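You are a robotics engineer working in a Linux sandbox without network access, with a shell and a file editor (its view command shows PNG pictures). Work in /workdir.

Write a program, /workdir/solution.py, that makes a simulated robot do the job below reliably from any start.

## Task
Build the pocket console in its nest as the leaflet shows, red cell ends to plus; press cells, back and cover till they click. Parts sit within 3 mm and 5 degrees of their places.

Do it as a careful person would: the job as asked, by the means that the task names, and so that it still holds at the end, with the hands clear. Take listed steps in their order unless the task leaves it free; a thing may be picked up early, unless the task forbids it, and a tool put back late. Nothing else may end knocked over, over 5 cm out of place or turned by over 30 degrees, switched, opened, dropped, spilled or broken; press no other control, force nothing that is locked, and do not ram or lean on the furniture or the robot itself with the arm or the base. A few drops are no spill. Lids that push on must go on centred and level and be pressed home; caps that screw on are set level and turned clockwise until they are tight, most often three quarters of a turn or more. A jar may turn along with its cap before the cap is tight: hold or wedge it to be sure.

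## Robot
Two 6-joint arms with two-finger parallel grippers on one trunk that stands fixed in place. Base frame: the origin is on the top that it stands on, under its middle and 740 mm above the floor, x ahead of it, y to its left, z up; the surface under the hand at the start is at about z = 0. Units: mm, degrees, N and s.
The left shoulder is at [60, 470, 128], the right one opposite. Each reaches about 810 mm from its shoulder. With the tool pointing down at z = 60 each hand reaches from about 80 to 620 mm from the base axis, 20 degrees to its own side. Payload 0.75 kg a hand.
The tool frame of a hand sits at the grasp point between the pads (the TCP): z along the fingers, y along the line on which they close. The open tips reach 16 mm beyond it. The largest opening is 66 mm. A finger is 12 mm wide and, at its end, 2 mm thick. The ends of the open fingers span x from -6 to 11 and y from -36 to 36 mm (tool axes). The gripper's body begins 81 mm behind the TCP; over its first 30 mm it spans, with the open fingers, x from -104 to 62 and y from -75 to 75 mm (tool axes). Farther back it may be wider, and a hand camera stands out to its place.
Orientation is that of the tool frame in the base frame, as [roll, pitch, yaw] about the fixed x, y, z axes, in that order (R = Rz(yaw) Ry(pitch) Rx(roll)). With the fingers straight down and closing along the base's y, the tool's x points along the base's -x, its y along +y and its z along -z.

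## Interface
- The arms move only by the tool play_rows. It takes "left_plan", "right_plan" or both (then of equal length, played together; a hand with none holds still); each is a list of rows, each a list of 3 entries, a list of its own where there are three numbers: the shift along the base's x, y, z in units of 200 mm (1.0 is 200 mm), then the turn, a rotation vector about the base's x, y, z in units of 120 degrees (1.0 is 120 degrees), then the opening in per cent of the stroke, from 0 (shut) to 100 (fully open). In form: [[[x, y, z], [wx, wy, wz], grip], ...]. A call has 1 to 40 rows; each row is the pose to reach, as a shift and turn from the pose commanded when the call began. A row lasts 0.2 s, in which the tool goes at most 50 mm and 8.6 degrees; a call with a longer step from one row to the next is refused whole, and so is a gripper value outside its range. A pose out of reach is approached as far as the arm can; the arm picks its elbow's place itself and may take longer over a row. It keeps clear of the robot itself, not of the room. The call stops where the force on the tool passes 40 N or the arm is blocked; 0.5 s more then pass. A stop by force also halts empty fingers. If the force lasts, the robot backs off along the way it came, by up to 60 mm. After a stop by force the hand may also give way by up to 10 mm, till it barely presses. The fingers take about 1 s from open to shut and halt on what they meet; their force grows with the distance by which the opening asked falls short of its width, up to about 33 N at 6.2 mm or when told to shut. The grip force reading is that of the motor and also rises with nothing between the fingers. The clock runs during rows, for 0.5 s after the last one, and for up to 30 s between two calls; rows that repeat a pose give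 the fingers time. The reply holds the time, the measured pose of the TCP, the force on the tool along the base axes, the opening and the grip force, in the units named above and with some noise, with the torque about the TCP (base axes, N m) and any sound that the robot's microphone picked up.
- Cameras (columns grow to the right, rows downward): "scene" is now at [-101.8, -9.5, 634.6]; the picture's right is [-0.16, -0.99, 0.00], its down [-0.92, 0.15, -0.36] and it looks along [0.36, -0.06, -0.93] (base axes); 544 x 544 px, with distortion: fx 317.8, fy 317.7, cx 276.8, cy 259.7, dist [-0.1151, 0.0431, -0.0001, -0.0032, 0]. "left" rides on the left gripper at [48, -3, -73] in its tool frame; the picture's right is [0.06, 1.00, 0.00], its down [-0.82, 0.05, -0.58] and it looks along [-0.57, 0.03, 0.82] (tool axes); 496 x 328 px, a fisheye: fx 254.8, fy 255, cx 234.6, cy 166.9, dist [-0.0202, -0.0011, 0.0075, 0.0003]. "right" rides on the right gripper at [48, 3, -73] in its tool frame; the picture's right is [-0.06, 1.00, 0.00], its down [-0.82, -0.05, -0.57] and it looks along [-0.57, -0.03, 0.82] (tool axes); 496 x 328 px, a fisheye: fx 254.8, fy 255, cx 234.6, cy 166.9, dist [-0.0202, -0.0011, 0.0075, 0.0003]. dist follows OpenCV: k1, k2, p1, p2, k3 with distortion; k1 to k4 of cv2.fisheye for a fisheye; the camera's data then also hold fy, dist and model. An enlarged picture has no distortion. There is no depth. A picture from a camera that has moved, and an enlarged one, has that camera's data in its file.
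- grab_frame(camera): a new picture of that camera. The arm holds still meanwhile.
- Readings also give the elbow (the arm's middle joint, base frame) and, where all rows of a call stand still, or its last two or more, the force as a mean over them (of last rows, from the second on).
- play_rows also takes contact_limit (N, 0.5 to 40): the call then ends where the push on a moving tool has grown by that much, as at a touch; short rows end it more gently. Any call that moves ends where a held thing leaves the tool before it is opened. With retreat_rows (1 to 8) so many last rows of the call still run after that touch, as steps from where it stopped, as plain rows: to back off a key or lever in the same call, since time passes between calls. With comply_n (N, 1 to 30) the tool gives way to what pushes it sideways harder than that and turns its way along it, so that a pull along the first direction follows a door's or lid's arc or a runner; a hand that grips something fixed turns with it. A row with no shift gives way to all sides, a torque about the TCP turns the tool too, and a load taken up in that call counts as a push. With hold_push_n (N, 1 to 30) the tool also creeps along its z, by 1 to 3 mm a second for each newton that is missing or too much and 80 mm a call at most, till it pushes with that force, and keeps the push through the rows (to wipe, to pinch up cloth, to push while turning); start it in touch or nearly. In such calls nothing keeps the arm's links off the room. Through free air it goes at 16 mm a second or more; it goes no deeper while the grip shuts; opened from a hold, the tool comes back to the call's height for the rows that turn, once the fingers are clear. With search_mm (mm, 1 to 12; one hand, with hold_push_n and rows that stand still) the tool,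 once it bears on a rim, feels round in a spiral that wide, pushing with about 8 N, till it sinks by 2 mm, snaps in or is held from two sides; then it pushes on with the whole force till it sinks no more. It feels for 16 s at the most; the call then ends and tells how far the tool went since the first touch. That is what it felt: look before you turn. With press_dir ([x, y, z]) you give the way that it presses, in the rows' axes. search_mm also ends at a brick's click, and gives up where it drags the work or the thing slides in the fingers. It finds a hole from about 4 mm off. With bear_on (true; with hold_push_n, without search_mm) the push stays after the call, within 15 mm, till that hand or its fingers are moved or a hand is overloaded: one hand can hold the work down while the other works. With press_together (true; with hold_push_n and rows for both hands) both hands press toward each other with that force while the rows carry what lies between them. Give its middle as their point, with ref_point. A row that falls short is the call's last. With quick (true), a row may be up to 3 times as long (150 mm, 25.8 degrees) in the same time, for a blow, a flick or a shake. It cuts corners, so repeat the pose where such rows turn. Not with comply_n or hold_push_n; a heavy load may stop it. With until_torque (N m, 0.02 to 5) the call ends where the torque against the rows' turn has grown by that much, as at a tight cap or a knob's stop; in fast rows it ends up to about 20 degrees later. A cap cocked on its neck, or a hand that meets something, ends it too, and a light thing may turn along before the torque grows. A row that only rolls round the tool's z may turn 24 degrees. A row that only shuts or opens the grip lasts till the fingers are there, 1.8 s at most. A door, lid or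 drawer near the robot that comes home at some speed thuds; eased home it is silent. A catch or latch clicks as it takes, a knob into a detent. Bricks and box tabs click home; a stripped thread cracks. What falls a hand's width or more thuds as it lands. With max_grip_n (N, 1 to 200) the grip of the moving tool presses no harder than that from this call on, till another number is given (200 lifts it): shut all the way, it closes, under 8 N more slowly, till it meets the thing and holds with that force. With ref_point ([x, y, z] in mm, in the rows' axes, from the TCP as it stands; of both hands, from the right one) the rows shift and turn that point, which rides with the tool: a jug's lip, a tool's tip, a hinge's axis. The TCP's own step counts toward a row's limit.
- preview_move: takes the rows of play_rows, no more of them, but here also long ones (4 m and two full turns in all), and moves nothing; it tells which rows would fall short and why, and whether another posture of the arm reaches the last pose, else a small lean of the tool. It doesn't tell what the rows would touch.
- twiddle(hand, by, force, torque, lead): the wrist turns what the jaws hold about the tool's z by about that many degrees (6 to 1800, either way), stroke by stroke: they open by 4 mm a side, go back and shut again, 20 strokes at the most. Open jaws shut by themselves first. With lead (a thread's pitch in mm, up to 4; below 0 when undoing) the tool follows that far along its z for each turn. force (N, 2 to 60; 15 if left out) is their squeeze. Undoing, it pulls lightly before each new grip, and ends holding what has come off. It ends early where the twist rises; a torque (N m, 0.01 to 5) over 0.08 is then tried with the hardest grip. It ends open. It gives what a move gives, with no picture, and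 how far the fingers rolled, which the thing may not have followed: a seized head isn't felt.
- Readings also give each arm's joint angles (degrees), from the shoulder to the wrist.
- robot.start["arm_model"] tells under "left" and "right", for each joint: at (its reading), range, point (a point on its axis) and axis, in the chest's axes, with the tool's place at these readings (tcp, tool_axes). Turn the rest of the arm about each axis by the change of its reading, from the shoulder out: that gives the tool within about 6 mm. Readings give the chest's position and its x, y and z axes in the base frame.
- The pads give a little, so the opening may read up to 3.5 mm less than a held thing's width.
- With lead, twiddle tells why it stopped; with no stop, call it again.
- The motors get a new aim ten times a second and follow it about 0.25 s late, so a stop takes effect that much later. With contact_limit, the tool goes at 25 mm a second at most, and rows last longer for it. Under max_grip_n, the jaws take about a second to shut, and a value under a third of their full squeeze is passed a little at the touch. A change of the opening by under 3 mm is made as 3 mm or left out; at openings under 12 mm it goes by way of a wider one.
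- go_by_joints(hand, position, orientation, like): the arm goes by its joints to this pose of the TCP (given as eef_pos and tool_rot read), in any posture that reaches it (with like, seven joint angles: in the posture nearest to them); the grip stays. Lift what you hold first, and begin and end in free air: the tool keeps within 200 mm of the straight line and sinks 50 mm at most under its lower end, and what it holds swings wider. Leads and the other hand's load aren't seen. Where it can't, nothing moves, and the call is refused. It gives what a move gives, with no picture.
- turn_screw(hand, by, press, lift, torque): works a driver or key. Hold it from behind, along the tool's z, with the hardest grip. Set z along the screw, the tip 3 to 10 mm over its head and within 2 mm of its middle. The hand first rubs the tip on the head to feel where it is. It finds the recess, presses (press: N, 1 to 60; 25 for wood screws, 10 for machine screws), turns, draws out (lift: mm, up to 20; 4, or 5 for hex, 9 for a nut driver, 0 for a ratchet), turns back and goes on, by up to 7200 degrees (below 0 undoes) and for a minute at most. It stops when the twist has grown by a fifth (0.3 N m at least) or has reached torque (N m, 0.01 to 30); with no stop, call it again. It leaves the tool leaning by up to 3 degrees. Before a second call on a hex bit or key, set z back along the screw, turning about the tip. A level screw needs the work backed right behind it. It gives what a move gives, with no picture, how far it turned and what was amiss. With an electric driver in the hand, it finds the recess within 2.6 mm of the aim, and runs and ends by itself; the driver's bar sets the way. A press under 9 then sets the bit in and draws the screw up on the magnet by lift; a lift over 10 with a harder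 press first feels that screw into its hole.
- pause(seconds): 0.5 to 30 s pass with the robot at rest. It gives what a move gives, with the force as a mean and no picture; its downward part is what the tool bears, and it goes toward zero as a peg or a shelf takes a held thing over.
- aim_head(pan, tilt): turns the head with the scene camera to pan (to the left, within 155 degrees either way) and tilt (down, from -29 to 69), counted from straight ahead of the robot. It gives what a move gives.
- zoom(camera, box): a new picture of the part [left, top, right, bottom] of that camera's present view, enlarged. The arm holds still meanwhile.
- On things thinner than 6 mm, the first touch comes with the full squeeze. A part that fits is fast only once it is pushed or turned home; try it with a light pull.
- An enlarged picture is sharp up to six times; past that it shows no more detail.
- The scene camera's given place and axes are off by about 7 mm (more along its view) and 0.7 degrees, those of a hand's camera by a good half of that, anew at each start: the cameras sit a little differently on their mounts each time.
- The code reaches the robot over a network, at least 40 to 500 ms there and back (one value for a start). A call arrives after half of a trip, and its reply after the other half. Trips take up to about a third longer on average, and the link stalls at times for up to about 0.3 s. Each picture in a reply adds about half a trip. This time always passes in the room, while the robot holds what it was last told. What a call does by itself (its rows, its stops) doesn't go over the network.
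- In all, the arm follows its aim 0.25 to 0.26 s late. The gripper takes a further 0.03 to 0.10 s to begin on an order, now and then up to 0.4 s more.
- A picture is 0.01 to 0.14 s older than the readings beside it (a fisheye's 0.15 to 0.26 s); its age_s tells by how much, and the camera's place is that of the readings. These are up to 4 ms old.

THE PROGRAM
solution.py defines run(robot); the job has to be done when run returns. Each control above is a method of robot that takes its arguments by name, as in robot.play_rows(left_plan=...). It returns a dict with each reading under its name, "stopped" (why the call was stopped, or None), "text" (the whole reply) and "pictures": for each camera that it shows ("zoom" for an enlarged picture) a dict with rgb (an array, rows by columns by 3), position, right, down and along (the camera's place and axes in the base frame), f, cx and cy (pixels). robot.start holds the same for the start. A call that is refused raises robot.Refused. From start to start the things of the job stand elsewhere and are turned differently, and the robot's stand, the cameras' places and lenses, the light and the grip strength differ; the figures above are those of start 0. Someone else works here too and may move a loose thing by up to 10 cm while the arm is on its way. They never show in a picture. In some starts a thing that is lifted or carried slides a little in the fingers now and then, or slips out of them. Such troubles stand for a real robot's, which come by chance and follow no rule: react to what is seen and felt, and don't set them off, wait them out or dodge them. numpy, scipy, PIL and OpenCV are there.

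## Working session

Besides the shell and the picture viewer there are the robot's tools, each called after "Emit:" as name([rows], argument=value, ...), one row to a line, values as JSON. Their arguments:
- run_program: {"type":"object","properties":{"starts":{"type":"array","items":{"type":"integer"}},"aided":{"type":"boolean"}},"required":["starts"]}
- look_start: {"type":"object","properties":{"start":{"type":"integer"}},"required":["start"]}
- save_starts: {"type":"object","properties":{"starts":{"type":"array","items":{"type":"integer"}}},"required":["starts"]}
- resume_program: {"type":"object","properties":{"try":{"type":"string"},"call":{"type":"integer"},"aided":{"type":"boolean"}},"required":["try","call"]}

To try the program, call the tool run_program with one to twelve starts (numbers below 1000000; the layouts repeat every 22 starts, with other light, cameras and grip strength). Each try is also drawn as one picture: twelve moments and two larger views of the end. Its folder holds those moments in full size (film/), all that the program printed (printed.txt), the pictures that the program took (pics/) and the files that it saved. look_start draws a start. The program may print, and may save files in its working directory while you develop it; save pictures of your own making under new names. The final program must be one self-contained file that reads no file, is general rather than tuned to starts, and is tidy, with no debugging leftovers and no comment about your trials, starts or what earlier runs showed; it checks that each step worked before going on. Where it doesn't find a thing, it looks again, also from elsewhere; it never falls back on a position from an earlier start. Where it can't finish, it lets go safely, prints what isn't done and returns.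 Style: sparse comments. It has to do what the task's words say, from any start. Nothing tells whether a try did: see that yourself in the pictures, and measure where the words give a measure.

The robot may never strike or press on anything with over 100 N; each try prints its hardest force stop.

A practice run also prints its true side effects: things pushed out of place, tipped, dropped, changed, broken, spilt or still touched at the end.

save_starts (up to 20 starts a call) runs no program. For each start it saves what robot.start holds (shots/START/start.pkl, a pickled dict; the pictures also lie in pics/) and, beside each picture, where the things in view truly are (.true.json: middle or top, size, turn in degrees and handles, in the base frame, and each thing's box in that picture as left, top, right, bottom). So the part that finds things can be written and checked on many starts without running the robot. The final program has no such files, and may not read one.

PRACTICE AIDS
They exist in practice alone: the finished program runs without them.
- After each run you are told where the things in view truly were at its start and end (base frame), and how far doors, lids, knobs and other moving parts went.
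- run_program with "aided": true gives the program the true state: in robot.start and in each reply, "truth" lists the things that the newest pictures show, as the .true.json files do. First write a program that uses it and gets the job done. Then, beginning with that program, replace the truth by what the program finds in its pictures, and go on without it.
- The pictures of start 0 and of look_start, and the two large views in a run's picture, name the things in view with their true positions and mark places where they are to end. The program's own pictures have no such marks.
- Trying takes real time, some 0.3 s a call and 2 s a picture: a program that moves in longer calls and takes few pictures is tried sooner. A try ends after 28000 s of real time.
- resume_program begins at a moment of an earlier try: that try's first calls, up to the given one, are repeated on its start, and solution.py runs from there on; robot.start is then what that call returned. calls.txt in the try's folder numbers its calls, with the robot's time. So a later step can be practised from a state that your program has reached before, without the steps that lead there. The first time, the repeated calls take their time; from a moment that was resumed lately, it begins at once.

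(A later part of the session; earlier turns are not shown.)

```bash
cd /workdir && cat src/e_models.py src/g_bench.py
```

```text
# ---------------------------------------------------------------- the kit
# Frames: x away from the robot, y to its left, z up, each part as it lies in the finished console.

MAT, TAN, PURPLE, STEEL, IVORY = (120, 165, 148), (205, 192, 168), (140, 95, 195), (170, 174, 184), (215, 212, 202)
ORANGE, TEAL, RED, GREEN = (225, 120, 52), (30, 140, 145), (205, 55, 55), (35, 115, 62)
WHITE, GREY, SLATE, DARK, BLACK = (215, 217, 222), (160, 163, 170), (92, 96, 110), (62, 62, 68), (46, 46, 50)
SIGNS = (-1, 1)
FLOOR, WALL = 22.0, 31.75


def face_shape():
    cuts = [slab(0, 0, 33.2, 44.2, 19.9, FLOOR), disc(9, 42, 5.55, 19, FLOOR + 0.02), disc(1, 57, 5.55, 19, FLOOR + 0.02),
            slab(-3, -50, 21.9, 7.9, 19, FLOOR), slab(-3, -50, 7.9, 21.9, 19, FLOOR)]
    solids = [slab(0, 0, 58, 144, 20, FLOOR, PURPLE, holes=cuts),
              slab(0, 0, 33.2, 44.2, 19.1, 19.2, (160, 168, 162), traced=False),
              block(-29, -27.15, -72, 72, FLOOR, WALL, PURPLE), block(27.15, 29, -40.5, 40.5, FLOOR, WALL, PURPLE),
              disc(-16, 47, 10.2, FLOOR, 24.45, PURPLE, holes=[disc(-16, 47, 9.33, FLOOR, 24.45)])]
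    solids += [disc(x, y, 7.37, FLOOR - 0.03, FLOOR + 0.04, paint, holes=[disc(x, y, 5.55, 20, 23, traced=False)])
               for x, y, paint in ((9, 42, (55, 165, 175)), (1, 57, ORANGE))]
    solids += [slab(-20.5 + 3 * i, 47, 1.2, 11.1, FLOOR - 0.03, FLOOR + 0.04, DARK) for i in range(4)]
    for x, y in ((19.5, 30), (-19.1, -32)):
        solids += [disc(x, y, 2.9, FLOOR, 32, PURPLE), disc(x, y, 1.5, 32, 35.2, PURPLE),
                   disc(x, y, 1.5, 35.2, 36.9, PURPLE, r1=0.45)]
    for b in SIGNS:
        solids += [block(-27.15, 29, b * 70.15, b * 72, FLOOR, WALL, PURPLE),
                   block(27.15, 29, b * 63.5, b * 70.15, FLOOR, WALL, PURPLE),
                   block(21.8, 23, b * 42, b * 62, FLOOR, 25.5, PURPLE),
                   disc(17, b * 66, 2.15, FLOOR, 32, PURPLE), disc(-21, b * 65.7, 2.15, FLOOR, 32, PURPLE)]
        for a in SIGNS:
            solids += [block(a * 20.5, a * 21.7, b * 19.1, b * 25.5, FLOOR, 25.7, PURPLE),
                       block(a * 15, a * 20.5, b * 25.5, b * 26.7, FLOOR, 25.7, PURPLE),
                       block(a * 25.2, a * 26.9, b * 20, b * 28, FLOOR, 34.4, PURPLE),
                       block(a * 12, a * 20, b * 68.2, b * 69.9, FLOOR, 34.4, PURPLE)]
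    return Shape(solids)


def nest_shape():
    clamps = [clamp for s in SIGNS for clamp in (block(s * 30.2, s * 37, -25.9, 25.9, 14.5, 24.3, IVORY),
                                                 block(-19.9, 19.9, s * 73, s * 80, 14.5, 24.3, IVORY))]
    return Shape([slab(0, 0, 94.1, 182.3, 0, 14.5, STEEL)] + clamps)


def tray_shape(x, y, stands):
    solids = [slab(0, 0, 2 * x, 2 * y, 0, 4, TAN), block(x - 3, x + 12, -42, 42, 0, 30, traced=False)]
    for s in SIGNS:
        solids += [block(s * x, s * (x - 2.65), -y, y, 4, 9.9, TAN),
                   block(2.65 - x, x - 2.65, s * y, s * (y - 2.65), 4, 9.9, TAN)]
    return Shape(solids + stands)


def key_tray_shape():
    stands = [(54, -14, 21.7, 21.7), (-2, 56, 15.7, 15.7), (-2, 18, 10.6, 10.6), (-2, -14.4, 10.6, 10.6),
              (-50.6, 34, 9.8, 21.9), (-50.6, -30, 9.8, 21.9), (54, -60, 18, 18), (-2, -58, 10, 25.8)]
    return tray_shape(89.8, 94.8, [slab(*stand, 4, 10, TAN) for stand in stands]
                      + [slab(52, 46, 32, 42, 4, 10, TAN, traced=False)])


def board_tray_shape():
    cradles = [slab(x, y, 16, 5, 4, 12, TAN, traced=False) for x in (-56, -88) for y in (-61, -31)]
    return tray_shape(124.7, 94.8, cradles)


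def speaker_shape():
    return Shape([disc(0, 0, 9, 0, 2.5), disc(0, 0, 9, 2.5, 4.5, r1=5.8), disc(0, 0, 5.7, 4.5, 8),
                  disc(0, 0, 4.1, 8, 8.1, DARK)])


def screen_shape():
    return Shape([slab(0, 0, 39.5, 49.5, 0.1, 7.15, (120, 115, 108)), slab(0, 0, 39.5, 49.5, 7.1, 7.2, WHITE, traced=False),
                  block(-19.75, -8.8, -13.1, 13.1, 7.2, 7.28, (220, 140, 70))])


def round_key_shape(paint):
    return Shape([disc(0, 0, 3.7, 0, 1, paint, r1=4.83), disc(0, 0, 4.83, 1, 5.2, paint),
                  disc(0, 0, 6.32, 5.2, 11, paint, holes=[disc(0, 0, 4.34, 7.5, 11)])])


def cross_key_shape():
    return Shape([slab(0, 0, 20.8, 6.8, 0, 5.5, DARK), slab(0, 0, 6.8, 20.8, 0, 5.5, DARK),
                  disc(0, 0, 12.52, 5.5, 11, DARK, holes=[disc(0, 0, 9.55, 7.8, 11)])])


def shoulder_key_shape():
    return Shape([block(-1.2, 3.9, -10.6, 10.6, 0, 9.4, GREY), block(-3.85, -1.2, -12.9, 12.9, 0, 9.4, GREY)])


def oval_pad_shape():
    a = np.linspace(0, np.pi, 17)
    end = np.c_[7.35 * np.cos(a), 7.35 * np.sin(a) + 8.45]
    solids = [prism(np.vstack([end, -end]), 3.2, 6.25, WHITE)]
    for y in (-8.5, 8.5):
        solids += [disc(0, y, 2.16, 6.25, 6.45, DARK), disc(0, y, 3.5, 0, 3.2, WHITE, traced=False)]
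    return Shape(solids)


def round_pad_shape():
    dots = [disc(x, y, 2.16, 6.3, 6.5, DARK) for x, y in ((7.5, 0), (0, 7.5), (-7.5, 0), (0, -7.5))]
    return Shape([disc(0, 0, 12.57, 3.5, 5.7, WHITE), disc(0, 0, 12.57, 5.7, 6.3, WHITE, r1=11.97),
                  disc(0, 0, 8.5, 0, 3.5, WHITE, traced=False)] + dots)


def board_shape():
    solids = [slab(0, 0, 48, 134, 0, 1.55, GREEN, holes=[disc(19.5, 30, 2, -1, 1.55), disc(-19.1, -32, 2, -1, 1.55)]),
              slab(4, -48, 14, 14, 1.55, 3.05, BLACK), slab(-4, 44, 15.9, 7.7, 1.55, 3.55, BLACK),
              slab(-18.9, -48, 8.1, 9.3, 1.55, 5.2)] + [disc(x, 58, 3.15, 1.55, 8.1, (25, 35, 70)) for x in (-2, 10)]
    for x in (-13, 13):
        solids += [slab(x, 0, 11, 45.2, 1.55, 2.3, BLACK), block(x - 6.55, x + 6.55, -24.75, -22.55, 9.8, 10.7, RED)]
        for b in SIGNS:
            solids.append(block(x - 6.5, x + 6.5, b * 22.6, b * 24.7, 1.55, 10.6, BLACK))
            solids += [block(x + a * 5.6, x + a * 7.1, b * 13, b * 19, 1.55, 7.6, BLACK) for a in SIGNS]
    return Shape(solids)


def cell_shape():
    pieces = [disc(0, 0, 5, -21.2, -10.1, RED), disc(0, 0, 5, -10.1, 21.6, DARK), disc(0, 0, 1.8, -22.2, -21.2, traced=False)]
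    return Shape([piece.moved(turn(x=-90)) for piece in pieces])


def back_shape():
    cuts = [slab(0, 0, 43, 52, 14.7, 16.6), slab(0, 0, 54.3, 140.3, -1, 14.8, traced=False)]
    return Shape([slab(0, 0, 57.8, 143.8, 0, 16.6, PURPLE, holes=cuts)])


def cover_shape():
    return Shape([slab(0, 0, 46.4, 56.2, 3.5, 7, SLATE), slab(0, 0, 42, 51, 0, 3.5, SLATE, traced=False)])


@lru_cache(maxsize=None)
def jaws(width):
    """Both fingers in the hand's frame, whose origin lies between their ends."""
    solids = []
    for s in SIGNS:
        def cut(x0, x1, y0, y1):
            return [(x, s * (width / 2 + y)) for x, y in ((x0, y0), (x1, y0), (x1, y1), (x0, y1))]
        waist = cut(-19.3, 13.1, 3.95, 19.5)
        solids += [prism(waist, -40, 0, BLACK, cut(-5.04, 5.04, -0.13, 1.45)),
                   prism(cut(-27, 18, 6.2, 24), -62, -40, BLACK, waist, traced=False),
                   prism(cut(10, 27, 6, 24), -68, -54, BLACK, cut(10, 25, 5.5, 23), traced=False)]
    shape = Shape(solids)
    outer = shape.edges[:, :2, 2].max(1) > -39
    shape.edges, shape.hollow = shape.edges[outer], shape.hollow[outer]
    return shape


def skin(solid, pitch, part=1.0):
    """Points all over a solid's sides, from its high end over the given part of its length."""
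    length, points = np.linalg.norm(solid.high - solid.low, axis=1).max() * part, []
    for s in np.linspace(0, part, 2 + int(length / pitch)):
        ring = solid.high + s * (solid.low - solid.high)
        for a, b in zip(ring, np.roll(ring, -1, 0)):
            points.append(np.linspace(a, b, 1 + int(np.linalg.norm(b - a) / pitch), endpoint=False))
    return np.vstack(points)


@lru_cache(maxsize=None)
def hand_points(width):
    """The fingers, with the strips that their ends sweep on the way in, and the bulk behind them."""
    fingers = jaws(width).solids
    swept = [block(-5, 5, s * width / 2, s * (width / 2 + 0.1), -12, 0) for s in SIGNS]
    bulk = [block(-108, 58, -75, 75, -127, -96), block(-40, 40, -40, 40, -230, -127),
            slab(0, 0, 42, 42, -25, 0).moved(shift(44, 0, -88) @ turn(y=-35))]
    return (np.vstack([skin(f, 1.3, 0.3) for f in fingers[::3]] + [skin(s, 2.0) for s in swept]
                      + [skin(f, 5.0) for f in fingers]), np.vstack([skin(b, 18.0) for b in bulk]))


TABLE = Shape([block(-400, 900, -900, 900, -30, 0, MAT, traced=False)]), np.eye(4)
FEET = Shape([prism(circle(60, y, r, 8), z0, z1, traced=False) for y in (-470, 470)
              for r, z0, z1 in ((105, 0, 12.5), (65, 12.5, 160))] + [disc(0, 0, 48, 0, 40, traced=False)]), np.eye(4)
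POST_AND_LEAFLET = Shape([disc(0, 0, 34, 40, 600), prism([(318, -330), (600, -330), (600, 330), (318, 330)], 0, 270,
                                                         top=[(390, -330), (600, -330), (600, 330), (390, 330)])]), np.eye(4)


# ---------------------------------------------------------------- the things on the bench

class Fixture:
    """A tray, or the face in its nest; the calibration keeps its place."""

    def __init__(self, name, calibration, shape, under=None):
        self.name, self.calibration, self.shape, self.under = name, calibration, shape, under

    @staticmethod
    def posed(place):
        return shift(*place[:3]) @ turn(z=place[3])

    @property
    def T(self):
        return self.posed(self.calibration.of(self))


class Part:
    """A loose part; it is on a fixture, another part or a hand, or on nothing while its place is unknown.

    turns is the order of its symmetry about z, and axis the one that it is round about, if any.
    """

    def __init__(self, name, shape, tray, home, base, seat, grips, entry, turns=1, axis=None, click=False):
        self.name, self.shape, self.tray, self.base, self.seat = name, shape, tray, base, seat
        self.grips, self.entry, self.turns, self.axis, self.click = grips, entry, turns, axis, click
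        self.on, self.local = (None, None) if home is None else (tray, shift(*home))
        self.points = np.vstack([skin(solid, max(1.2, shape.size / 25)) for solid in shape.solids])
        self.seated = False

    @property
    def T(self):
        return self.on.T @ self.local

    @property
    def middle(self):
        return apply(self.T, self.shape.middle)

    def put(self, on, T):
        self.on, self.local = on, inv(on.T) @ T

    def like(self, T, other):
        """Of the poses that look the same as T, the one turned most like the other."""
        if self.axis is not None:
            return pose(T[:3, 3], between(other[:3, self.axis], T[:3, self.axis]) @ other[:3, :3])
        return max((T @ turn(z=360 * k / self.turns) for k in range(self.turns)),
                   key=lambda same: np.trace(same[:3, :3].T @ other[:3, :3]))


class Grip:
    """Jaws closing to a width on a band at a height, their ends reaching past it by the bite."""

    def __init__(self, width, height, bite, sides=None):
        self.width, self.height, self.bite, self.sides = width, height, bite, sides

    def hand(self, side, pitch=0.0):
        return shift(z=self.height) @ turn(z=side) @ turn(y=pitch) @ shift(z=-self.bite) @ DOWN


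def parts_list(face, keys, boards):
    across_x, across_y = (-90, 90), (0, 180)
    board = Part("board", board_shape(), boards, (2, 0, 14.4), face, shift(z=32), [Grip(48, 0.8, 1.2, across_x)], 5.2)
    back = Part("back", back_shape(), boards, (76, 0, 4), face, shift(z=WALL), [Grip(57.8, 11, 2, across_x)], 6, 2,
                click=True)
    return [
        Part("speaker", speaker_shape(), keys, None, face, shift(-16, 47, FLOOR),
             [Grip(11.4, 6.6, 1.6), Grip(18, 1.5, 1.2)], 2.6, axis=2),
        Part("screen", screen_shape(), keys, (52, 46, 10), face, shift(z=FLOOR), [Grip(49.5, 4.2, 1.7, across_y)], 3.8),
        Part("teal key", round_key_shape(TEAL), keys, None, face, shift(9, 42, 16.8), [Grip(12.6, 8.3, 1.7)], 5.3, axis=2),
        Part("orange key", round_key_shape(ORANGE), keys, None, face, shift(1, 57, 16.8), [Grip(12.6, 8.3, 1.7)], 5.3,
             axis=2),
        Part("cross key", cross_key_shape(), keys, None, face, shift(-3, -50, 16.5), [Grip(25, 8.5, 1.7)], 5.6, 4),
        *[Part(name, shoulder_key_shape(), keys, (-50.5, home, 10), face, shift(27.55, seat, FLOOR),
               [Grip(7.75, 6.5, 1.7, across_x)], 9.9)
          for name, home, seat in (("left shoulder key", 34, 52), ("right shoulder key", -30, -52))],
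        Part("oval pad", oval_pad_shape(), keys, (-2, -58, 10), face, shift(5, 49.5, 24.6) @ turn(z=28.07),
             [Grip(14.7, 4.7, 1.7, across_x)], 3.3, 2),
        Part("round pad", round_pad_shape(), keys, (54, -60, 10), face, shift(-3, -50, 24), [Grip(25.1, 5, 0.9)], 3.6, 4),
        board,
        *[Part(name, cell_shape(), boards, (home, -46, 14.8), board, shift(seat, 0, 7.3), [Grip(10, 0, 2.0, across_x)],
               8.5, axis=1, click=True) for name, home, seat in (("far cell", -56, 13), ("near cell", -88, -13))],
        back,
        Part("cover", cover_shape(), boards, (-72, 46, 11.6), back, shift(z=13.1), [Grip(46.4, 6, 1.5, across_x)], 3.7, 2,
             click=True)]


def vantage(point, distance, yaw, slant):
    """The hand's pose whose camera sees a point over the fingers, slant degrees from the upright."""
    T = turn(z=yaw) @ turn(y=20 - slant) @ DOWN
    seen = np.array([44, 0, -88]) + rot([0, -20, 0]) @ [0, 0, distance]
    return pose(point - T[:3, :3] @ seen, T[:3, :3])


class Bench:
    """What stands where, and how to get a hand there and look at it."""

    def __init__(self, robot):
        self.robot, self.calibration = robot, Calibration()
        self.head = Head(robot, self.calibration)
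        self.left, self.right = (Arm(robot, name, self.calibration) for name in ("left", "right"))
        self.face = Fixture("face", self.calibration, face_shape(), nest_shape())
        self.keys = Fixture("key tray", self.calibration, key_tray_shape())
        self.boards = Fixture("board tray", self.calibration, board_tray_shape())
        self.fixtures, self.parts = [], parts_list(self.face, self.keys, self.boards)

    def bodies(self, *without):
        known = [part for part in self.parts if self.ground(part) is not None]
        return ([TABLE, FEET] + [(fixture.under, fixture.T) for fixture in self.fixtures if fixture.under]
                + [(thing.shape, thing.T) for thing in self.fixtures + known if thing not in without])

    def ground(self, thing):
        """The fixture or hand that a thing rests on in the end."""
        while isinstance(thing, Part):
            thing = thing.on
        return thing if isinstance(thing, Arm) or thing in self.fixtures else None

    def nearest(self, point):
        return min(self.fixtures, key=lambda f: (f.under or f.shape).clearance(apply(inv(f.T), [point]), 400))

    def level(self, point, *without):
        """The height of what lies under a point."""
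        return 200 - cast(self.bodies(*without), np.r_[point[:2], 200], np.array([[0, 0, -1.0]]))[0][0]

    def clearance(self, points, bodies, within=4.0):
        return min(shape.clearance(apply(inv(T), points), within) for shape, T in bodies)

    def room_for(self, hand, width, bodies):
        """The gap that the fingers keep; the hand's bulk must keep 8 mm more."""
        fingers, bulk = hand_points(width)
        return min(self.clearance(apply(hand, fingers), bodies),
                   self.clearance(apply(hand, bulk), bodies + [POST_AND_LEAFLET], 12) - 8)

    # ---- moving

    def travel(self, arm, T):
        """Goes to a pose over the top of whatever stands between."""
        points = np.vstack(hand_points(round(arm.width)) + ((apply(arm.load.local, arm.load.points),) if arm.load else ()))
        a, b = arm.T[:2, 3], T[:2, 3]
        route = np.linspace(a, b, 2 + int(np.linalg.norm(b - a) / 15))
        reach, top = 45 + (arm.load.shape.size if arm.load else 0), 13.0
        for shape, P in self.bodies(arm.load)[2:]:
            near = cdist(apply(P, shape.middles)[:, :2], route).min(1) < shape.radii + reach
            top = max([top] + [apply(P, np.r_[s.low, s.high])[:, 2].max() for s, n in zip(shape.solids, near) if n])
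        ends = [shift(z=max(0.0, top + 8 - apply(P, points)[:, 2].min())) @ P for P in (arm.T, T)]
        arm.move(*[high for high, low in zip(ends, (arm.T, T)) if high[2, 3] > low[2, 3] + 1], T)

    def park(self, arm):
        T = shift(205, np.sign(arm.base[1]) * 330, 170) @ DOWN
        if np.linalg.norm(gap(arm.T, T)) > 30:
            self.travel(arm, T)

    def take_turn(self, arm):
        self.park(self.left if arm is self.right else self.right)

    def view_from(self, arm, point, distance, yaws, slant):
        """Goes to the first of the vantages that is free and in easy reach, and tells its yaw."""
        bodies = self.bodies(arm.load)
        for further in (0, 30, 60):
            for yaw in yaws:
                T = vantage(point, distance + further, yaw, slant)
                if self.room_for(T, round(arm.width), bodies) >= 3.9 and arm.solve(T) is not None:
                    self.travel(arm, T)
                    return yaw
        raise Trouble(f"the {arm.name} hand has no view of {np.round(point)}")

    # ---- fixtures

    def around(self, *without):
        bodies = self.bodies(*without)
        return lambda view: bodies + view.own

    def hunt(self, view, fixture, reach):
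        """Fits a fixture that may be well off its expected place."""
        others, shape, best = self.around(fixture)(view), fixture.shape, Fit(fixture.T)
        sight, wide = unit(view.T[:3, 3] - fixture.T[:3, 3]), (20, 20, 20, 5, 5, 5)
        for depth in (0, 8, -8, 16, -16):
            T = slide(view, shape, shift(*depth * sight) @ fixture.T, others, reach, (-6, -3, 0, 3, 6))[0]
            for span in (6, 3):
                moved = [(s, T @ inv(fixture.T) @ P) for s, P in others[2:-len(view.own) or None]]
                found = fit([view], shape, T, moved + view.own + [(TABLE[0], T)], span, wide)
                T = found.T
            best = max(best, found, key=lambda f: f.score * min(1, f.count / 60))
        return best

    def survey(self, eye, fixture, views=None, centre=None):
        """Measures a fixture, and with it the eye's own errors; gives its pose as seen, or None."""
        views = views or [eye.picture()]
        doubt, found = self.calibration.doubt(eye, fixture), Fit(fixture.T)
        if doubt < 2:
            found = fit(views, fixture.shape, fixture.T, self.around(fixture), 1.5, (2, 2, 1.5, 1, 1, 1), centre=centre)
        if found.score < GOOD + 0.08:
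            found = max(found, self.hunt(views[0], fixture, np.clip(3 * doubt, 10, 40)), key=lambda f: f.score)
        if found.score < GOOD or found.count < 40:
            return None
        if np.linalg.norm(gap(found.T, fixture.T)[:2]) > 2.5 + 4 * doubt:
            self.calibration.enter(fixture, self.calibration.of(fixture), [20, 20, 0.3, 10])
        return self.calibration.observe(eye, fixture, found)

    def find_fixture(self, fixture):
        """Searches the head's picture for a fixture."""
        if fixture in self.fixtures:
            self.fixtures.remove(fixture)
        group = [(shape, np.eye(4)) for shape in (fixture.shape, fixture.under) if shape]
        group += [(part.shape, part.local) for part in self.parts if part.on is fixture]
        sheet = Sheet(self.head.picture(), self.bodies(), np.array([160, 0, 10.0]), (180, 430), 3.0)
        self.fixtures.append(fixture)
        for _, point, yaw in sheet.matches(group, np.arange(-60, 61, 4)):
            self.calibration.enter(fixture, [*point[:2], 0, yaw], [12, 12, 0.7, 3])
            if self.survey(self.head, fixture, [self.head.picture(point, 1.15 * group[0][0].size + 25)]) is not None:
                return
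        self.fixtures.remove(fixture)
        raise Trouble(f"the {fixture.name} was not found")

    def calibrate(self, arm, tray):
        self.take_turn(arm)
        inward = -np.sign(arm.base[1])
        arm.find_fingers()
        for fixture, distance, yaw, slant in ((tray, 220, 0, 20), (tray, 190, 90 * inward, 40),
                                              (self.face, 180, 90 * inward, 15), (self.face, 170, 0, 30)):
            for attempt in range(3):
                self.view_from(arm, fixture.T[:3, 3], distance + 25 * attempt, yaw + np.array([0, 25, -25]), slant)
                if self.survey(arm, fixture) is not None:
                    break
                if attempt:
                    self.park(arm)
                    self.find_fixture(fixture)
            else:
                raise Trouble(f"the {arm.name} hand could not measure the {fixture.name}")


GOOD = 0.62
```

```bash
cd /workdir && cat exp/log.py exp/e7.py exp/lib0.py mock.py dev2.py t7.py
```

```text
import pickle, time
LOG=[]; _P=[]
def say(*a):
    _P.append(' '.join(str(np.round(x,2)) if isinstance(x,(float,np.ndarray,np.floating)) else str(x) for x in a)); open('say.txt','a').write(_P[-1]+'\n')
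np.set_printoptions(precision=2,suppress=True,linewidth=200)
NPIC=[0]; VIEWS={}; NOW=[0.0]; BENCH=[None]
_pic=Eye.picture
def _picture(self,point=None,radius=0.0):
    v=_pic(self,point,radius); NPIC[0]+=1; v.n=NPIC[0]; v.eye=self.name; v.width=getattr(self,'width',0)
    d={k:x for k,x in v.__dict__.items() if k not in('rgb','own','gradients')}; d['hand']=self.T; d['t']=NOW[0]; d['q']=getattr(self,'q',None)
    d['jpg']=cv2.imencode('.jpg',v.rgb[...,::-1],[cv2.IMWRITE_JPEG_QUALITY,96,cv2.IMWRITE_JPEG_SAMPLING_FACTOR,cv2.IMWRITE_JPEG_SAMPLING_FACTOR_444])[1]
    b=BENCH[0]
    if b: d['world']={t.name:t.T for t in b.fixtures+[p for p in b.parts if b.ground(p) is not None]}
    VIEWS[v.n]=d
    return v
Eye.picture=_picture
_read=Arm.read
def _rd(self,reply):
    _read(self,reply); NOW[0]=reply['time']
    LOG.append(dict(kind='read',arm=self.name,t=reply['time'],q=self.q.copy(),cmd=getattr(self,'command',None),w=self.width,opening=getattr(self,'opening',66),f=reply[self.name+'_ft_force'],ff=reply[self.name+'_finger_force'],stopped=reply.get('stopped'),truth=reply.get('truth'),
       extra={k:v for k,v in reply.items() if not k.startswith(('left','right','chest','head','pictures','text','truth','time','stopped','arm_model'))}))
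Arm.read=_rd
_fol=Arm.follow
def _follow(self,path,*a,**k):
    q0=self.q.copy(); p=self.play_of.copy()
    try: return _fol(self,path,*a,**k)
    finally: LOG.append(dict(kind='follow',arm=self.name,t=NOW[0],q0=q0,path=np.array(path),q=self.q.copy(),play=p,err=gap(self.posed(q=path[-1]),self.T)))
Arm.follow=_follow
_fit=fit
def fit(views,shape,T,*a,**k):
    F=_fit(views,shape,T,*a,**k); b=BENCH[0]
    name=([t.name for t in [b.face,b.keys,b.boards]+b.parts if t.shape is shape] or ['other'])[0] if b else '?'
    LOG.append(dict(kind='fit',name=name,views=[getattr(v,'n',0) for v in views],T0=T,T=F.T,score=F.score,count=F.count,t=NOW[0]))
    return F
_obs=Calibration.observe
def _observe(self,eye,fixture,found):
    d=gap(fixture.T,found.T); T=_obs(self,eye,fixture,found)
    say(f'{NOW[0]:.0f} #{NPIC[0]} obs',eye.name,fixture.name,found.score,int(found.count),d); return T
Calibration.observe=_observe
_bi=Bench.__init__
def _binit(self,robot):
    _bi(self,robot); BENCH[0]=self
Bench.__init__=_binit
def dump(): pickle.dump(dict(log=LOG,views=VIEWS),open('log.pkl','wb'))
def run(robot):
    try:
        b=Bench(robot)
        for f in (b.face,b.keys,b.boards): b.find_fixture(f)
        b.park(b.left); b.park(b.right)
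        b.calibrate(b.left,b.boards); b.calibrate(b.right,b.keys)
        say(b.calibration.of(b.left),b.calibration.of(b.right),b.calibration.of(b.head))
        for f in b.fixtures: say(f.name,b.calibration.of(f))
        a=b.right
        for (x,y,z,yaw,tilt) in ((65,-349,30,0,0),(65,-349,30,90,0),(65,-349,30,-90,0),(139,-371,10,0,0),(139,-371,10,90,30),(31,-193,10,0,0),(31,-193,10,0,-45),(43,-121,10,90,0),(43,-121,10,180,0),(43,-121,10,-90,0),(43,-121,10,0,-40),(65,-349,10,180,0),(65,-349,10,90,-30),(65,-349,10,-90,30)):
            T=shift(x,y,z)@turn(z=yaw)@turn(y=tilt)@DOWN; q=a.solve(T)
            d=gap(a.command,T@inv(TIP)); o=robot.preview_move(right_plan=[[list(d[:3]/200),list(d[3:]/120),100]])
            say((x,y,z,yaw,tilt),q,b.room_for(T,20,[FEET]),{k:v for k,v in o.items() if k!='pictures'})
        for (x,y,z,yaw) in ((-16,47,45,0),(0,0,45,90),(-3,-50,45,150)):
            T=b.face.T@shift(x,y,z)@turn(z=yaw)@DOWN
            b.travel(a,T); say('travel',gap(T,a.T))
            b.survey(a,b.face)
            for d in ((0,0,-6),(1,.5,-6),(.6,.8,-6),(.6,.8,0),(-3,2,2)):
                P=shift(*d)@T; t0=NOW[0]; a.settle(P); say('settle',d,gap(P,a.T),NOW[0]-t0)
        b.park(a)
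    finally: dump()
import pickle
def cam_T(p):
    R=np.array([p['right'],p['down'],p['along']]).T
    u,_,v=np.linalg.svd(R)
    return pose(p['position'],u@v)
def tool_T(r,side):
    return pose(r[side+'_eef_pos'],Rotation.from_euler('xyz',r[side+'_tool_rot'],degrees=True).as_matrix())
class Rig:
    def __init__(s,robot):
        s.robot=robot; s.r=robot.start; s.cmd={k:tool_T(s.r,k) for k in('left','right')}; s.grip={'left':100,'right':100}; s.log=[]; s.n=0; s.ch={k:Chain(s.r['arm_model'][k],pose([0,0,128])) for k in s.cmd}
    def call(s,name,**kw):
        o=getattr(s.robot,name)(**kw); s.n+=1
        if 'left_eef_pos' in o: s.r=o
        s.log.append(dict(n=s.n,name=name,kw=kw,cmd={k:v.copy() for k,v in s.cmd.items()},out={k:v for k,v in o.items() if k not in('pictures',)},tool={k:s.T(k) for k in s.cmd},pics={k:pack(p) for k,p in o.get('pictures',{}).items()}))
        return o
    def T(s,side): return tool_T(s.r,side)
    def go(s,side,T,grip=None,step=30,hold=0,**kw):
        A=s.cmd[side]; d=gap(A,T); n=int(max(1,np.ceil(np.linalg.norm(d[:3])/step),np.ceil(np.linalg.norm(d[3:])/7)))
        if grip is not None: s.grip[side]=grip
        rows=[[list(d[:3]*(i+1)/n/200),list(d[3:]*(i+1)/n/120),s.grip[side]] for i in range(n)]
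        rows+=[rows[-1]]*hold
        s.cmd[side]=T
        o=s.call('play_rows',**{side+'_plan':rows},**kw)
        if o['stopped']: print('stopped',o['stopped'])
        return o
    def q(s,side): return s.ch[side].ik(s.T(side),np.array(s.r[side+'_joint angles'])[s.ch[side].live])
    def rows(s,side,Ts,grip=None):
        if grip is not None: s.grip[side]=grip
        D=[gap(s.cmd[side],T) for T in Ts]; s.cmd[side]=Ts[-1]
        o=s.call('play_rows',**{side+'_plan':[[list(d[:3]/200),list(d[3:]/120),s.grip[side]] for d in D]})
        if o['stopped']: print('stopped',o['stopped'])
        return o
    def save(s): pickle.dump(s.log,open('log.pkl','wb'))
def down(x,y,z,yaw=0,tilt=0,roll=0): return shift(x,y,z)@turn(z=yaw)@turn(y=tilt)@turn(x=roll)@DOWN
np.set_printoptions(precision=2,suppress=True,linewidth=200)
def zoom_at(g,cam,base,pt,half):
    """base: View of that camera with the present pose; half in px"""
    c=base.project(pt); b=[c[0]-half,c[1]-half,c[0]+half,c[1]+half]
    W,H=base.size
    dx=max(0,-b[0])-max(0,b[2]-W); dy=max(0,-b[1])-max(0,b[3]-H)
    b=[b[0]+dx,b[1]+dy,b[2]+dx,b[3]+dy]
    return g.call('zoom',camera=cam,box=[float(v) for v in b])
def aim(pt,dist,yaw=0,off=20,up=18):
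    """tool pose whose camera sees pt at dist, off degrees from the vertical, up degrees above the picture's middle"""
    tilt=-(off-(35-up))
    T=down(0,0,0,yaw,tilt)
    a=np.radians(35-up); p=np.array([48,0,-73])+dist*np.array([-np.sin(a),0,np.cos(a)])
    T[:3,3]=np.asarray(pt,float)-T[:3,:3]@p
    return T
def pack(p):
    d={k:v for k,v in p.items() if k!='rgb'}; d['jpg']=cv2.imencode('.jpg',p['rgb'][...,::-1],[cv2.IMWRITE_JPEG_QUALITY,97,cv2.IMWRITE_JPEG_SAMPLING_FACTOR,cv2.IMWRITE_JPEG_SAMPLING_FACTOR_444])[1]; return d
def unpack(d):
    d=dict(d); d['rgb']=cv2.imdecode(d['jpg'],1)[...,::-1].copy(); return View(d)
def jump(g,side,T):
    q=g.ch[side].ik(T,g.q(side)); like=list(q[:2])+[0]+list(q[2:])
    try:
        g.call('go_by_joints',hand=side,position=[float(x) for x in T[:3,3]],orientation=[float(x) for x in Rotation.from_matrix(T[:3,:3]).as_euler('xyz',degrees=True)],like=[float(x) for x in like]); g.cmd[side]=T; return True
    except g.robot.Refused as e: print('refused',T[:3,3],q,str(e)[:150]); return False
"""python mock.py START [file]: runs solution.py on a crude local robot"""
import sys,os,pickle,json,glob,time,copy
import numpy as np
S=int(sys.argv[1]); path=os.path.abspath(sys.argv[2] if len(sys.argv)>2 else 'solution.py')
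os.makedirs(f'/workdir/mockrun/{S}',exist_ok=True); os.chdir(f'/workdir/mockrun/{S}')
for f in glob.glob('*'): os.remove(f)
exec(compile(''.join(open(f).read() for f in sorted(glob.glob('/workdir/src/[a-g]_*.py'))),'mocksrc','exec'))
rng=np.random.default_rng(S)
class Robot:
    class Refused(Exception): pass
    def __init__(s):
        s.start=st=pickle.load(open(f'/workdir/shots/{S}/start.pkl','rb')); s.t=0.0; s.n=0
        th={}
        for f in sorted(glob.glob(f'/workdir/shots/{S}/pics/*.true.json')):
            for t in json.load(open(f))['things']:
                if abs(t['centre'][1])<450: th[t['name']]=t
        P=lambda n:shift(*th[n]['centre'][:2])@turn(z=th[n]['yaw']+90)
        class Fx: pass
        s.fx=[Fx(),Fx(),Fx()]
        for f,T in zip(s.fx,(P('console face') if 'console face' in th else shift(170,-30),P('screen module')@shift(-52,-46),P('console main board')@shift(-2,0))): f.T=T
        s.parts=parts_list(*s.fx); s.static=[TABLE,FEET,(face_shape(),s.fx[0].T),(nest_shape(),s.fx[0].T),(key_tray_shape(),s.fx[1].T),(board_tray_shape(),s.fx[2].T)]
        s.pose={}
        for p in s.parts:
            if p.on: s.pose[p]=p.T
            if p.name=='back': s.pose[p]=P('console back')@shift(z=4)
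            if not p.on:
                t=[v for k,v in th.items() if p.name.split()[0] in k][0]; best=None
                for az in range(0,360,15):
                    T=shift(*t['centre'])@turn(z=az)@turn(y=t['tilt'])@turn(z=t['yaw']-az)@shift(*-p.shape.middle)
                    c=min(sh.clearance(apply(inv(B)@T,p.points),3) for sh,B in s.static)+rng.random()*.2
                    if best is None or c>best[0]: best=c,T
                s.pose[p]=best[1]; s.fall(p,False)
        s.A={}
        for n in('left','right'):
            a=Fx(); a.ch=Chain(st['arm_model'][n],shift(z=128)); a.cmd=pose(st[n+'_eef_pos'],Rotation.from_euler('xyz',st[n+'_tool_rot'],degrees=True).as_matrix())
            a.qc=a.ch.ik(a.cmd,np.array(st[n+'_joint angles'])[a.ch.live]); a.q=a.qc.copy(); a.off=rng.normal(size=6)*[.5,.4,.3,2.5,2.5,2.5]; a.w=66.; a.held=None
            a.cam=inv(a.cmd@TIP)@View(st['pictures'][n]).T; a.true=nudge(a.cam,rng.normal(size=6)*[2,2,2,.3,.3,.3]); s.A[n]=a
        s.head=View(st['pictures']['scene']).T; s.head_true=nudge(s.head,rng.normal(size=6)*[4,4,5,.4,.4,.4])
    def others(s,p): return s.static+[(o.shape,T) for o,T in s.pose.items() if o is not p]
    def fall(s,p,right=True):
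        T=s.pose[p]
        if right and lean(T)<32: m=apply(T,p.shape.middle); T=shift(*m)@pose(R=between(T[:3,2],[0,0,1]))@shift(*-m)@T
        c=lambda T:min(sh.clearance(apply(inv(B)@T,p.points),3) for sh,B in s.others(p)); k=0
        while c(T)<-.3 and k<8: T=shift(z=.2)@T; k+=1
        for _ in range(60):
            if c(shift(z=-.15)@T)<-.1: break
            T=shift(z=-max(.15,c(T)))@T
        s.pose[p]=T
    def hand(s,a): return a.ch.fk(a.q+a.off)@TIP
    def reply(s,**k):
        r=dict(time=s.t,stopped=None,text='',**k)
        for n,a in s.A.items():
            T=a.ch.fk(a.q); r.update({n+'_eef_pos':list(T[:3,3].round(1)),n+'_tool_rot':list(Rotation.from_matrix(T[:3,:3]).as_euler('xyz',degrees=True).round(1)),n+'_joint angles':list(np.insert(a.q,2,0).round(1)),n+'_grip_width':a.w,n+'_ft_force':[0,0,0],n+'_finger_force':0})
        return r
    def preview_move(s,**k): return {'text':'all reached'}
    def pause(s,seconds): s.t+=seconds; return s.reply()
    def aim_head(s,pan,tilt): return s.reply()
    def play_rows(s,**k):
        n=[x for x in k if x.endswith('_plan')][0]; rows=k[n]; a=s.A[n[:-5]]; C=last=a.cmd; assert 1<=len(rows)<=40; json.dumps(k)
        for d,w,g in rows:
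            T=nudge(C,np.r_[np.array(d)*200,np.array(w)*120]); e=gap(last,T); last=T; assert np.linalg.norm(e[:3])<=50 and np.linalg.norm(e[3:])<=8.6 and 0<=g<=100
            a.qc=a.ch.ik(T,a.qc); assert np.all(a.qc>a.ch.range[:,0]) and np.all(a.qc<a.ch.range[:,1]),a.qc
            c=a.qc+[0,.5,.85,0,.05,0]; b=np.array([.17,1,.45,.1,.15,.13]); q=np.clip(a.q,c-b,c+b); q0=a.q; a.q=q; s.t+=.2
            H=s.hand(a); pts=apply(H,hand_points(round(a.w))[0])
            if a.held: s.pose[a.held]=H@a.rel; pts=np.vstack([pts,apply(s.pose[a.held],a.held.points)])
            c=min(sh.clearance(apply(inv(B),pts),1) for sh,B in s.others(a.held))
            if c<-.7: print(f'  mock: t={s.t:.0f} overlap {c:.1f} at',H[:3,3].round(),a.held and a.held.name)
        a.cmd=last; s.t+=.7; g=round(g*.66); H=s.hand(a)
        if a.held and g>a.w: p=a.held; a.held=None; s.fall(p)
        if not a.held:
            for p,T in s.pose.items():
                L=apply(inv(H)@T,p.points); L=L[(abs(L[:,0])<5)&(L[:,2]<.6)&(L[:,2]>-25)&(abs(L[:,1])<a.w/2+1)]
                if len(L) and np.ptp(L[:,1])>g: a.held=p; a.rel=shift(y=-(L[:,1].max()+L[:,1].min())/2)@inv(H)@T; a.w=np.ptp(L[:,1])-.3; s.pose[p]=H@a.rel; break
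            else: a.w=float(g)
        return s.reply()
    def render(s,camera,box=None):
        d=dict(s.start['pictures'][camera]); v=View(d); bodies=s.others(None)
        if camera=='scene': v.T,true=s.head,s.head_true
        else: a=s.A[camera]; v.T=a.ch.fk(a.q)@TIP@a.cam; true=s.hand(a)@a.true; bodies=bodies+[(jaws(round(a.w*2)/2),s.hand(a))]
        T0=v.T; v.T=np.eye(4)
        if box is not None:
            r=v.rays(np.array([box[:2],box[2:],[box[0],box[3]],[box[2],box[1]]])); r=r[:,:2]/r[:,2:]; lo,hi=r.min(0),r.max(0); N=300; f=N/(hi-lo).max()
            d=dict(rgb=np.zeros((N,N,3)),f=f,cx=-lo[0]*f,cy=-lo[1]*f,right=d['right'],down=d['down'],along=d['along'],position=d['position']); v=View(d)
        v.T=true; px=np.stack(np.meshgrid(np.arange(v.size[0]),np.arange(v.size[1])),-1).reshape(-1,2)
        px=px+rng.uniform(-.5,.5,px.shape); rays=v.rays(px); dist,col,_=cast(bodies,true[:3,3],rays); p=true[:3,3]+rays*np.minimum(dist,1e4)[:,None]
        col=np.where(np.isnan(col),np.where(np.abs(p[:,1:2])>360,60,150+14*np.sin(p[:,2:])*3),col)
        d['rgb']=np.clip(cv2.GaussianBlur(col.reshape(v.size[1],v.size[0],3),(0,0),.8)+rng.normal(size=(v.size[1],v.size[0],3))*2,0,255).astype(np.uint8)
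        d.update(position=T0[:3,3],right=T0[:3,0],down=T0[:3,1],along=T0[:3,2]); return d
    def grab_frame(s,camera): return {'pictures':{camera:s.render(camera)}}
    def zoom(s,camera,box): json.dumps(box); return {'pictures':{'zoom':s.render(camera,box)}}
r=Robot(); t0=time.time(); G={'MOCK':r}; exec(compile(open(path).read(),path,'exec'),G)
try: G['run'](r)
finally:
    print('sim',round(r.t),'real',round(time.time()-t0))
    for p in r.parts:
        goal=(r.pose[p.base] if p.base in r.pose else p.base.T)@p.seat; d=gap(goal,p.like(r.pose[p],goal))
        if np.abs(d[:3]).max()<15: print(p.name,d.round(1),end='; ')
import pickle,json,glob,sys,os,time
src=''.join(open(f).read() for f in sorted(glob.glob('/workdir/src/*.py')))
open('/workdir/_all.py','w').write(src)
_d=open('/workdir/dev.py').read()
exec(compile(src,'/workdir/_all.py','exec'))
exec(_d[_d.index('def start(s)'):])
_l=open('/workdir/exp/lib0.py').read(); exec(_l[_l.index('def pack('):_l.index('def jump(')])
np.set_printoptions(precision=2,suppress=True,linewidth=200)
def truth(s):
    th={}
    for f in sorted(glob.glob(f'/workdir/shots/{s}/pics/*.true.json')):
        for t in json.load(open(f))['things']: th.setdefault((t['name'],tuple(round(c) for c in t.get('centre',[0]))),t)
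    return list(th.values())
from t6 import *
ims=[]
for run,side in (('008_start0','right'),('008_start6','right'),('014_start17','right'),('009_start0','right')):
    O=data(run,side); E=np.array([o['q']-o['c'] for o in O]); T=np.array([o['tau'] for o in O])
    for o in O:
        J=o['J'].copy(); J[:3]=np.degrees(J[:3])/1000; F=np.array(o['o'].get(side+'_mean force',o['o'][side+'_ft_force']))
        M=-np.linalg.solve(J[3:,3:].T,J[:3,3:].T@F); o['t2']=J.T@np.r_[F,M]
    T=np.array([o['t2'] for o in O])
    ims+=[plot([(E[:,j],T[:,j])],400,220,f'{run} j{j}',dots=True) for j in (1,2)]
    ims.append(plot([E[:,1]-T[:,1]/4.6,E[:,2]-T[:,2]/3.96,E[:,4]],800,220,'aim-cmd shoulder(red) elbow(blue) q5(green)'))
savepng('v/a.png',np.vstack([np.hstack(ims[3*i:3*i+3]) for i in range(4)]))
```

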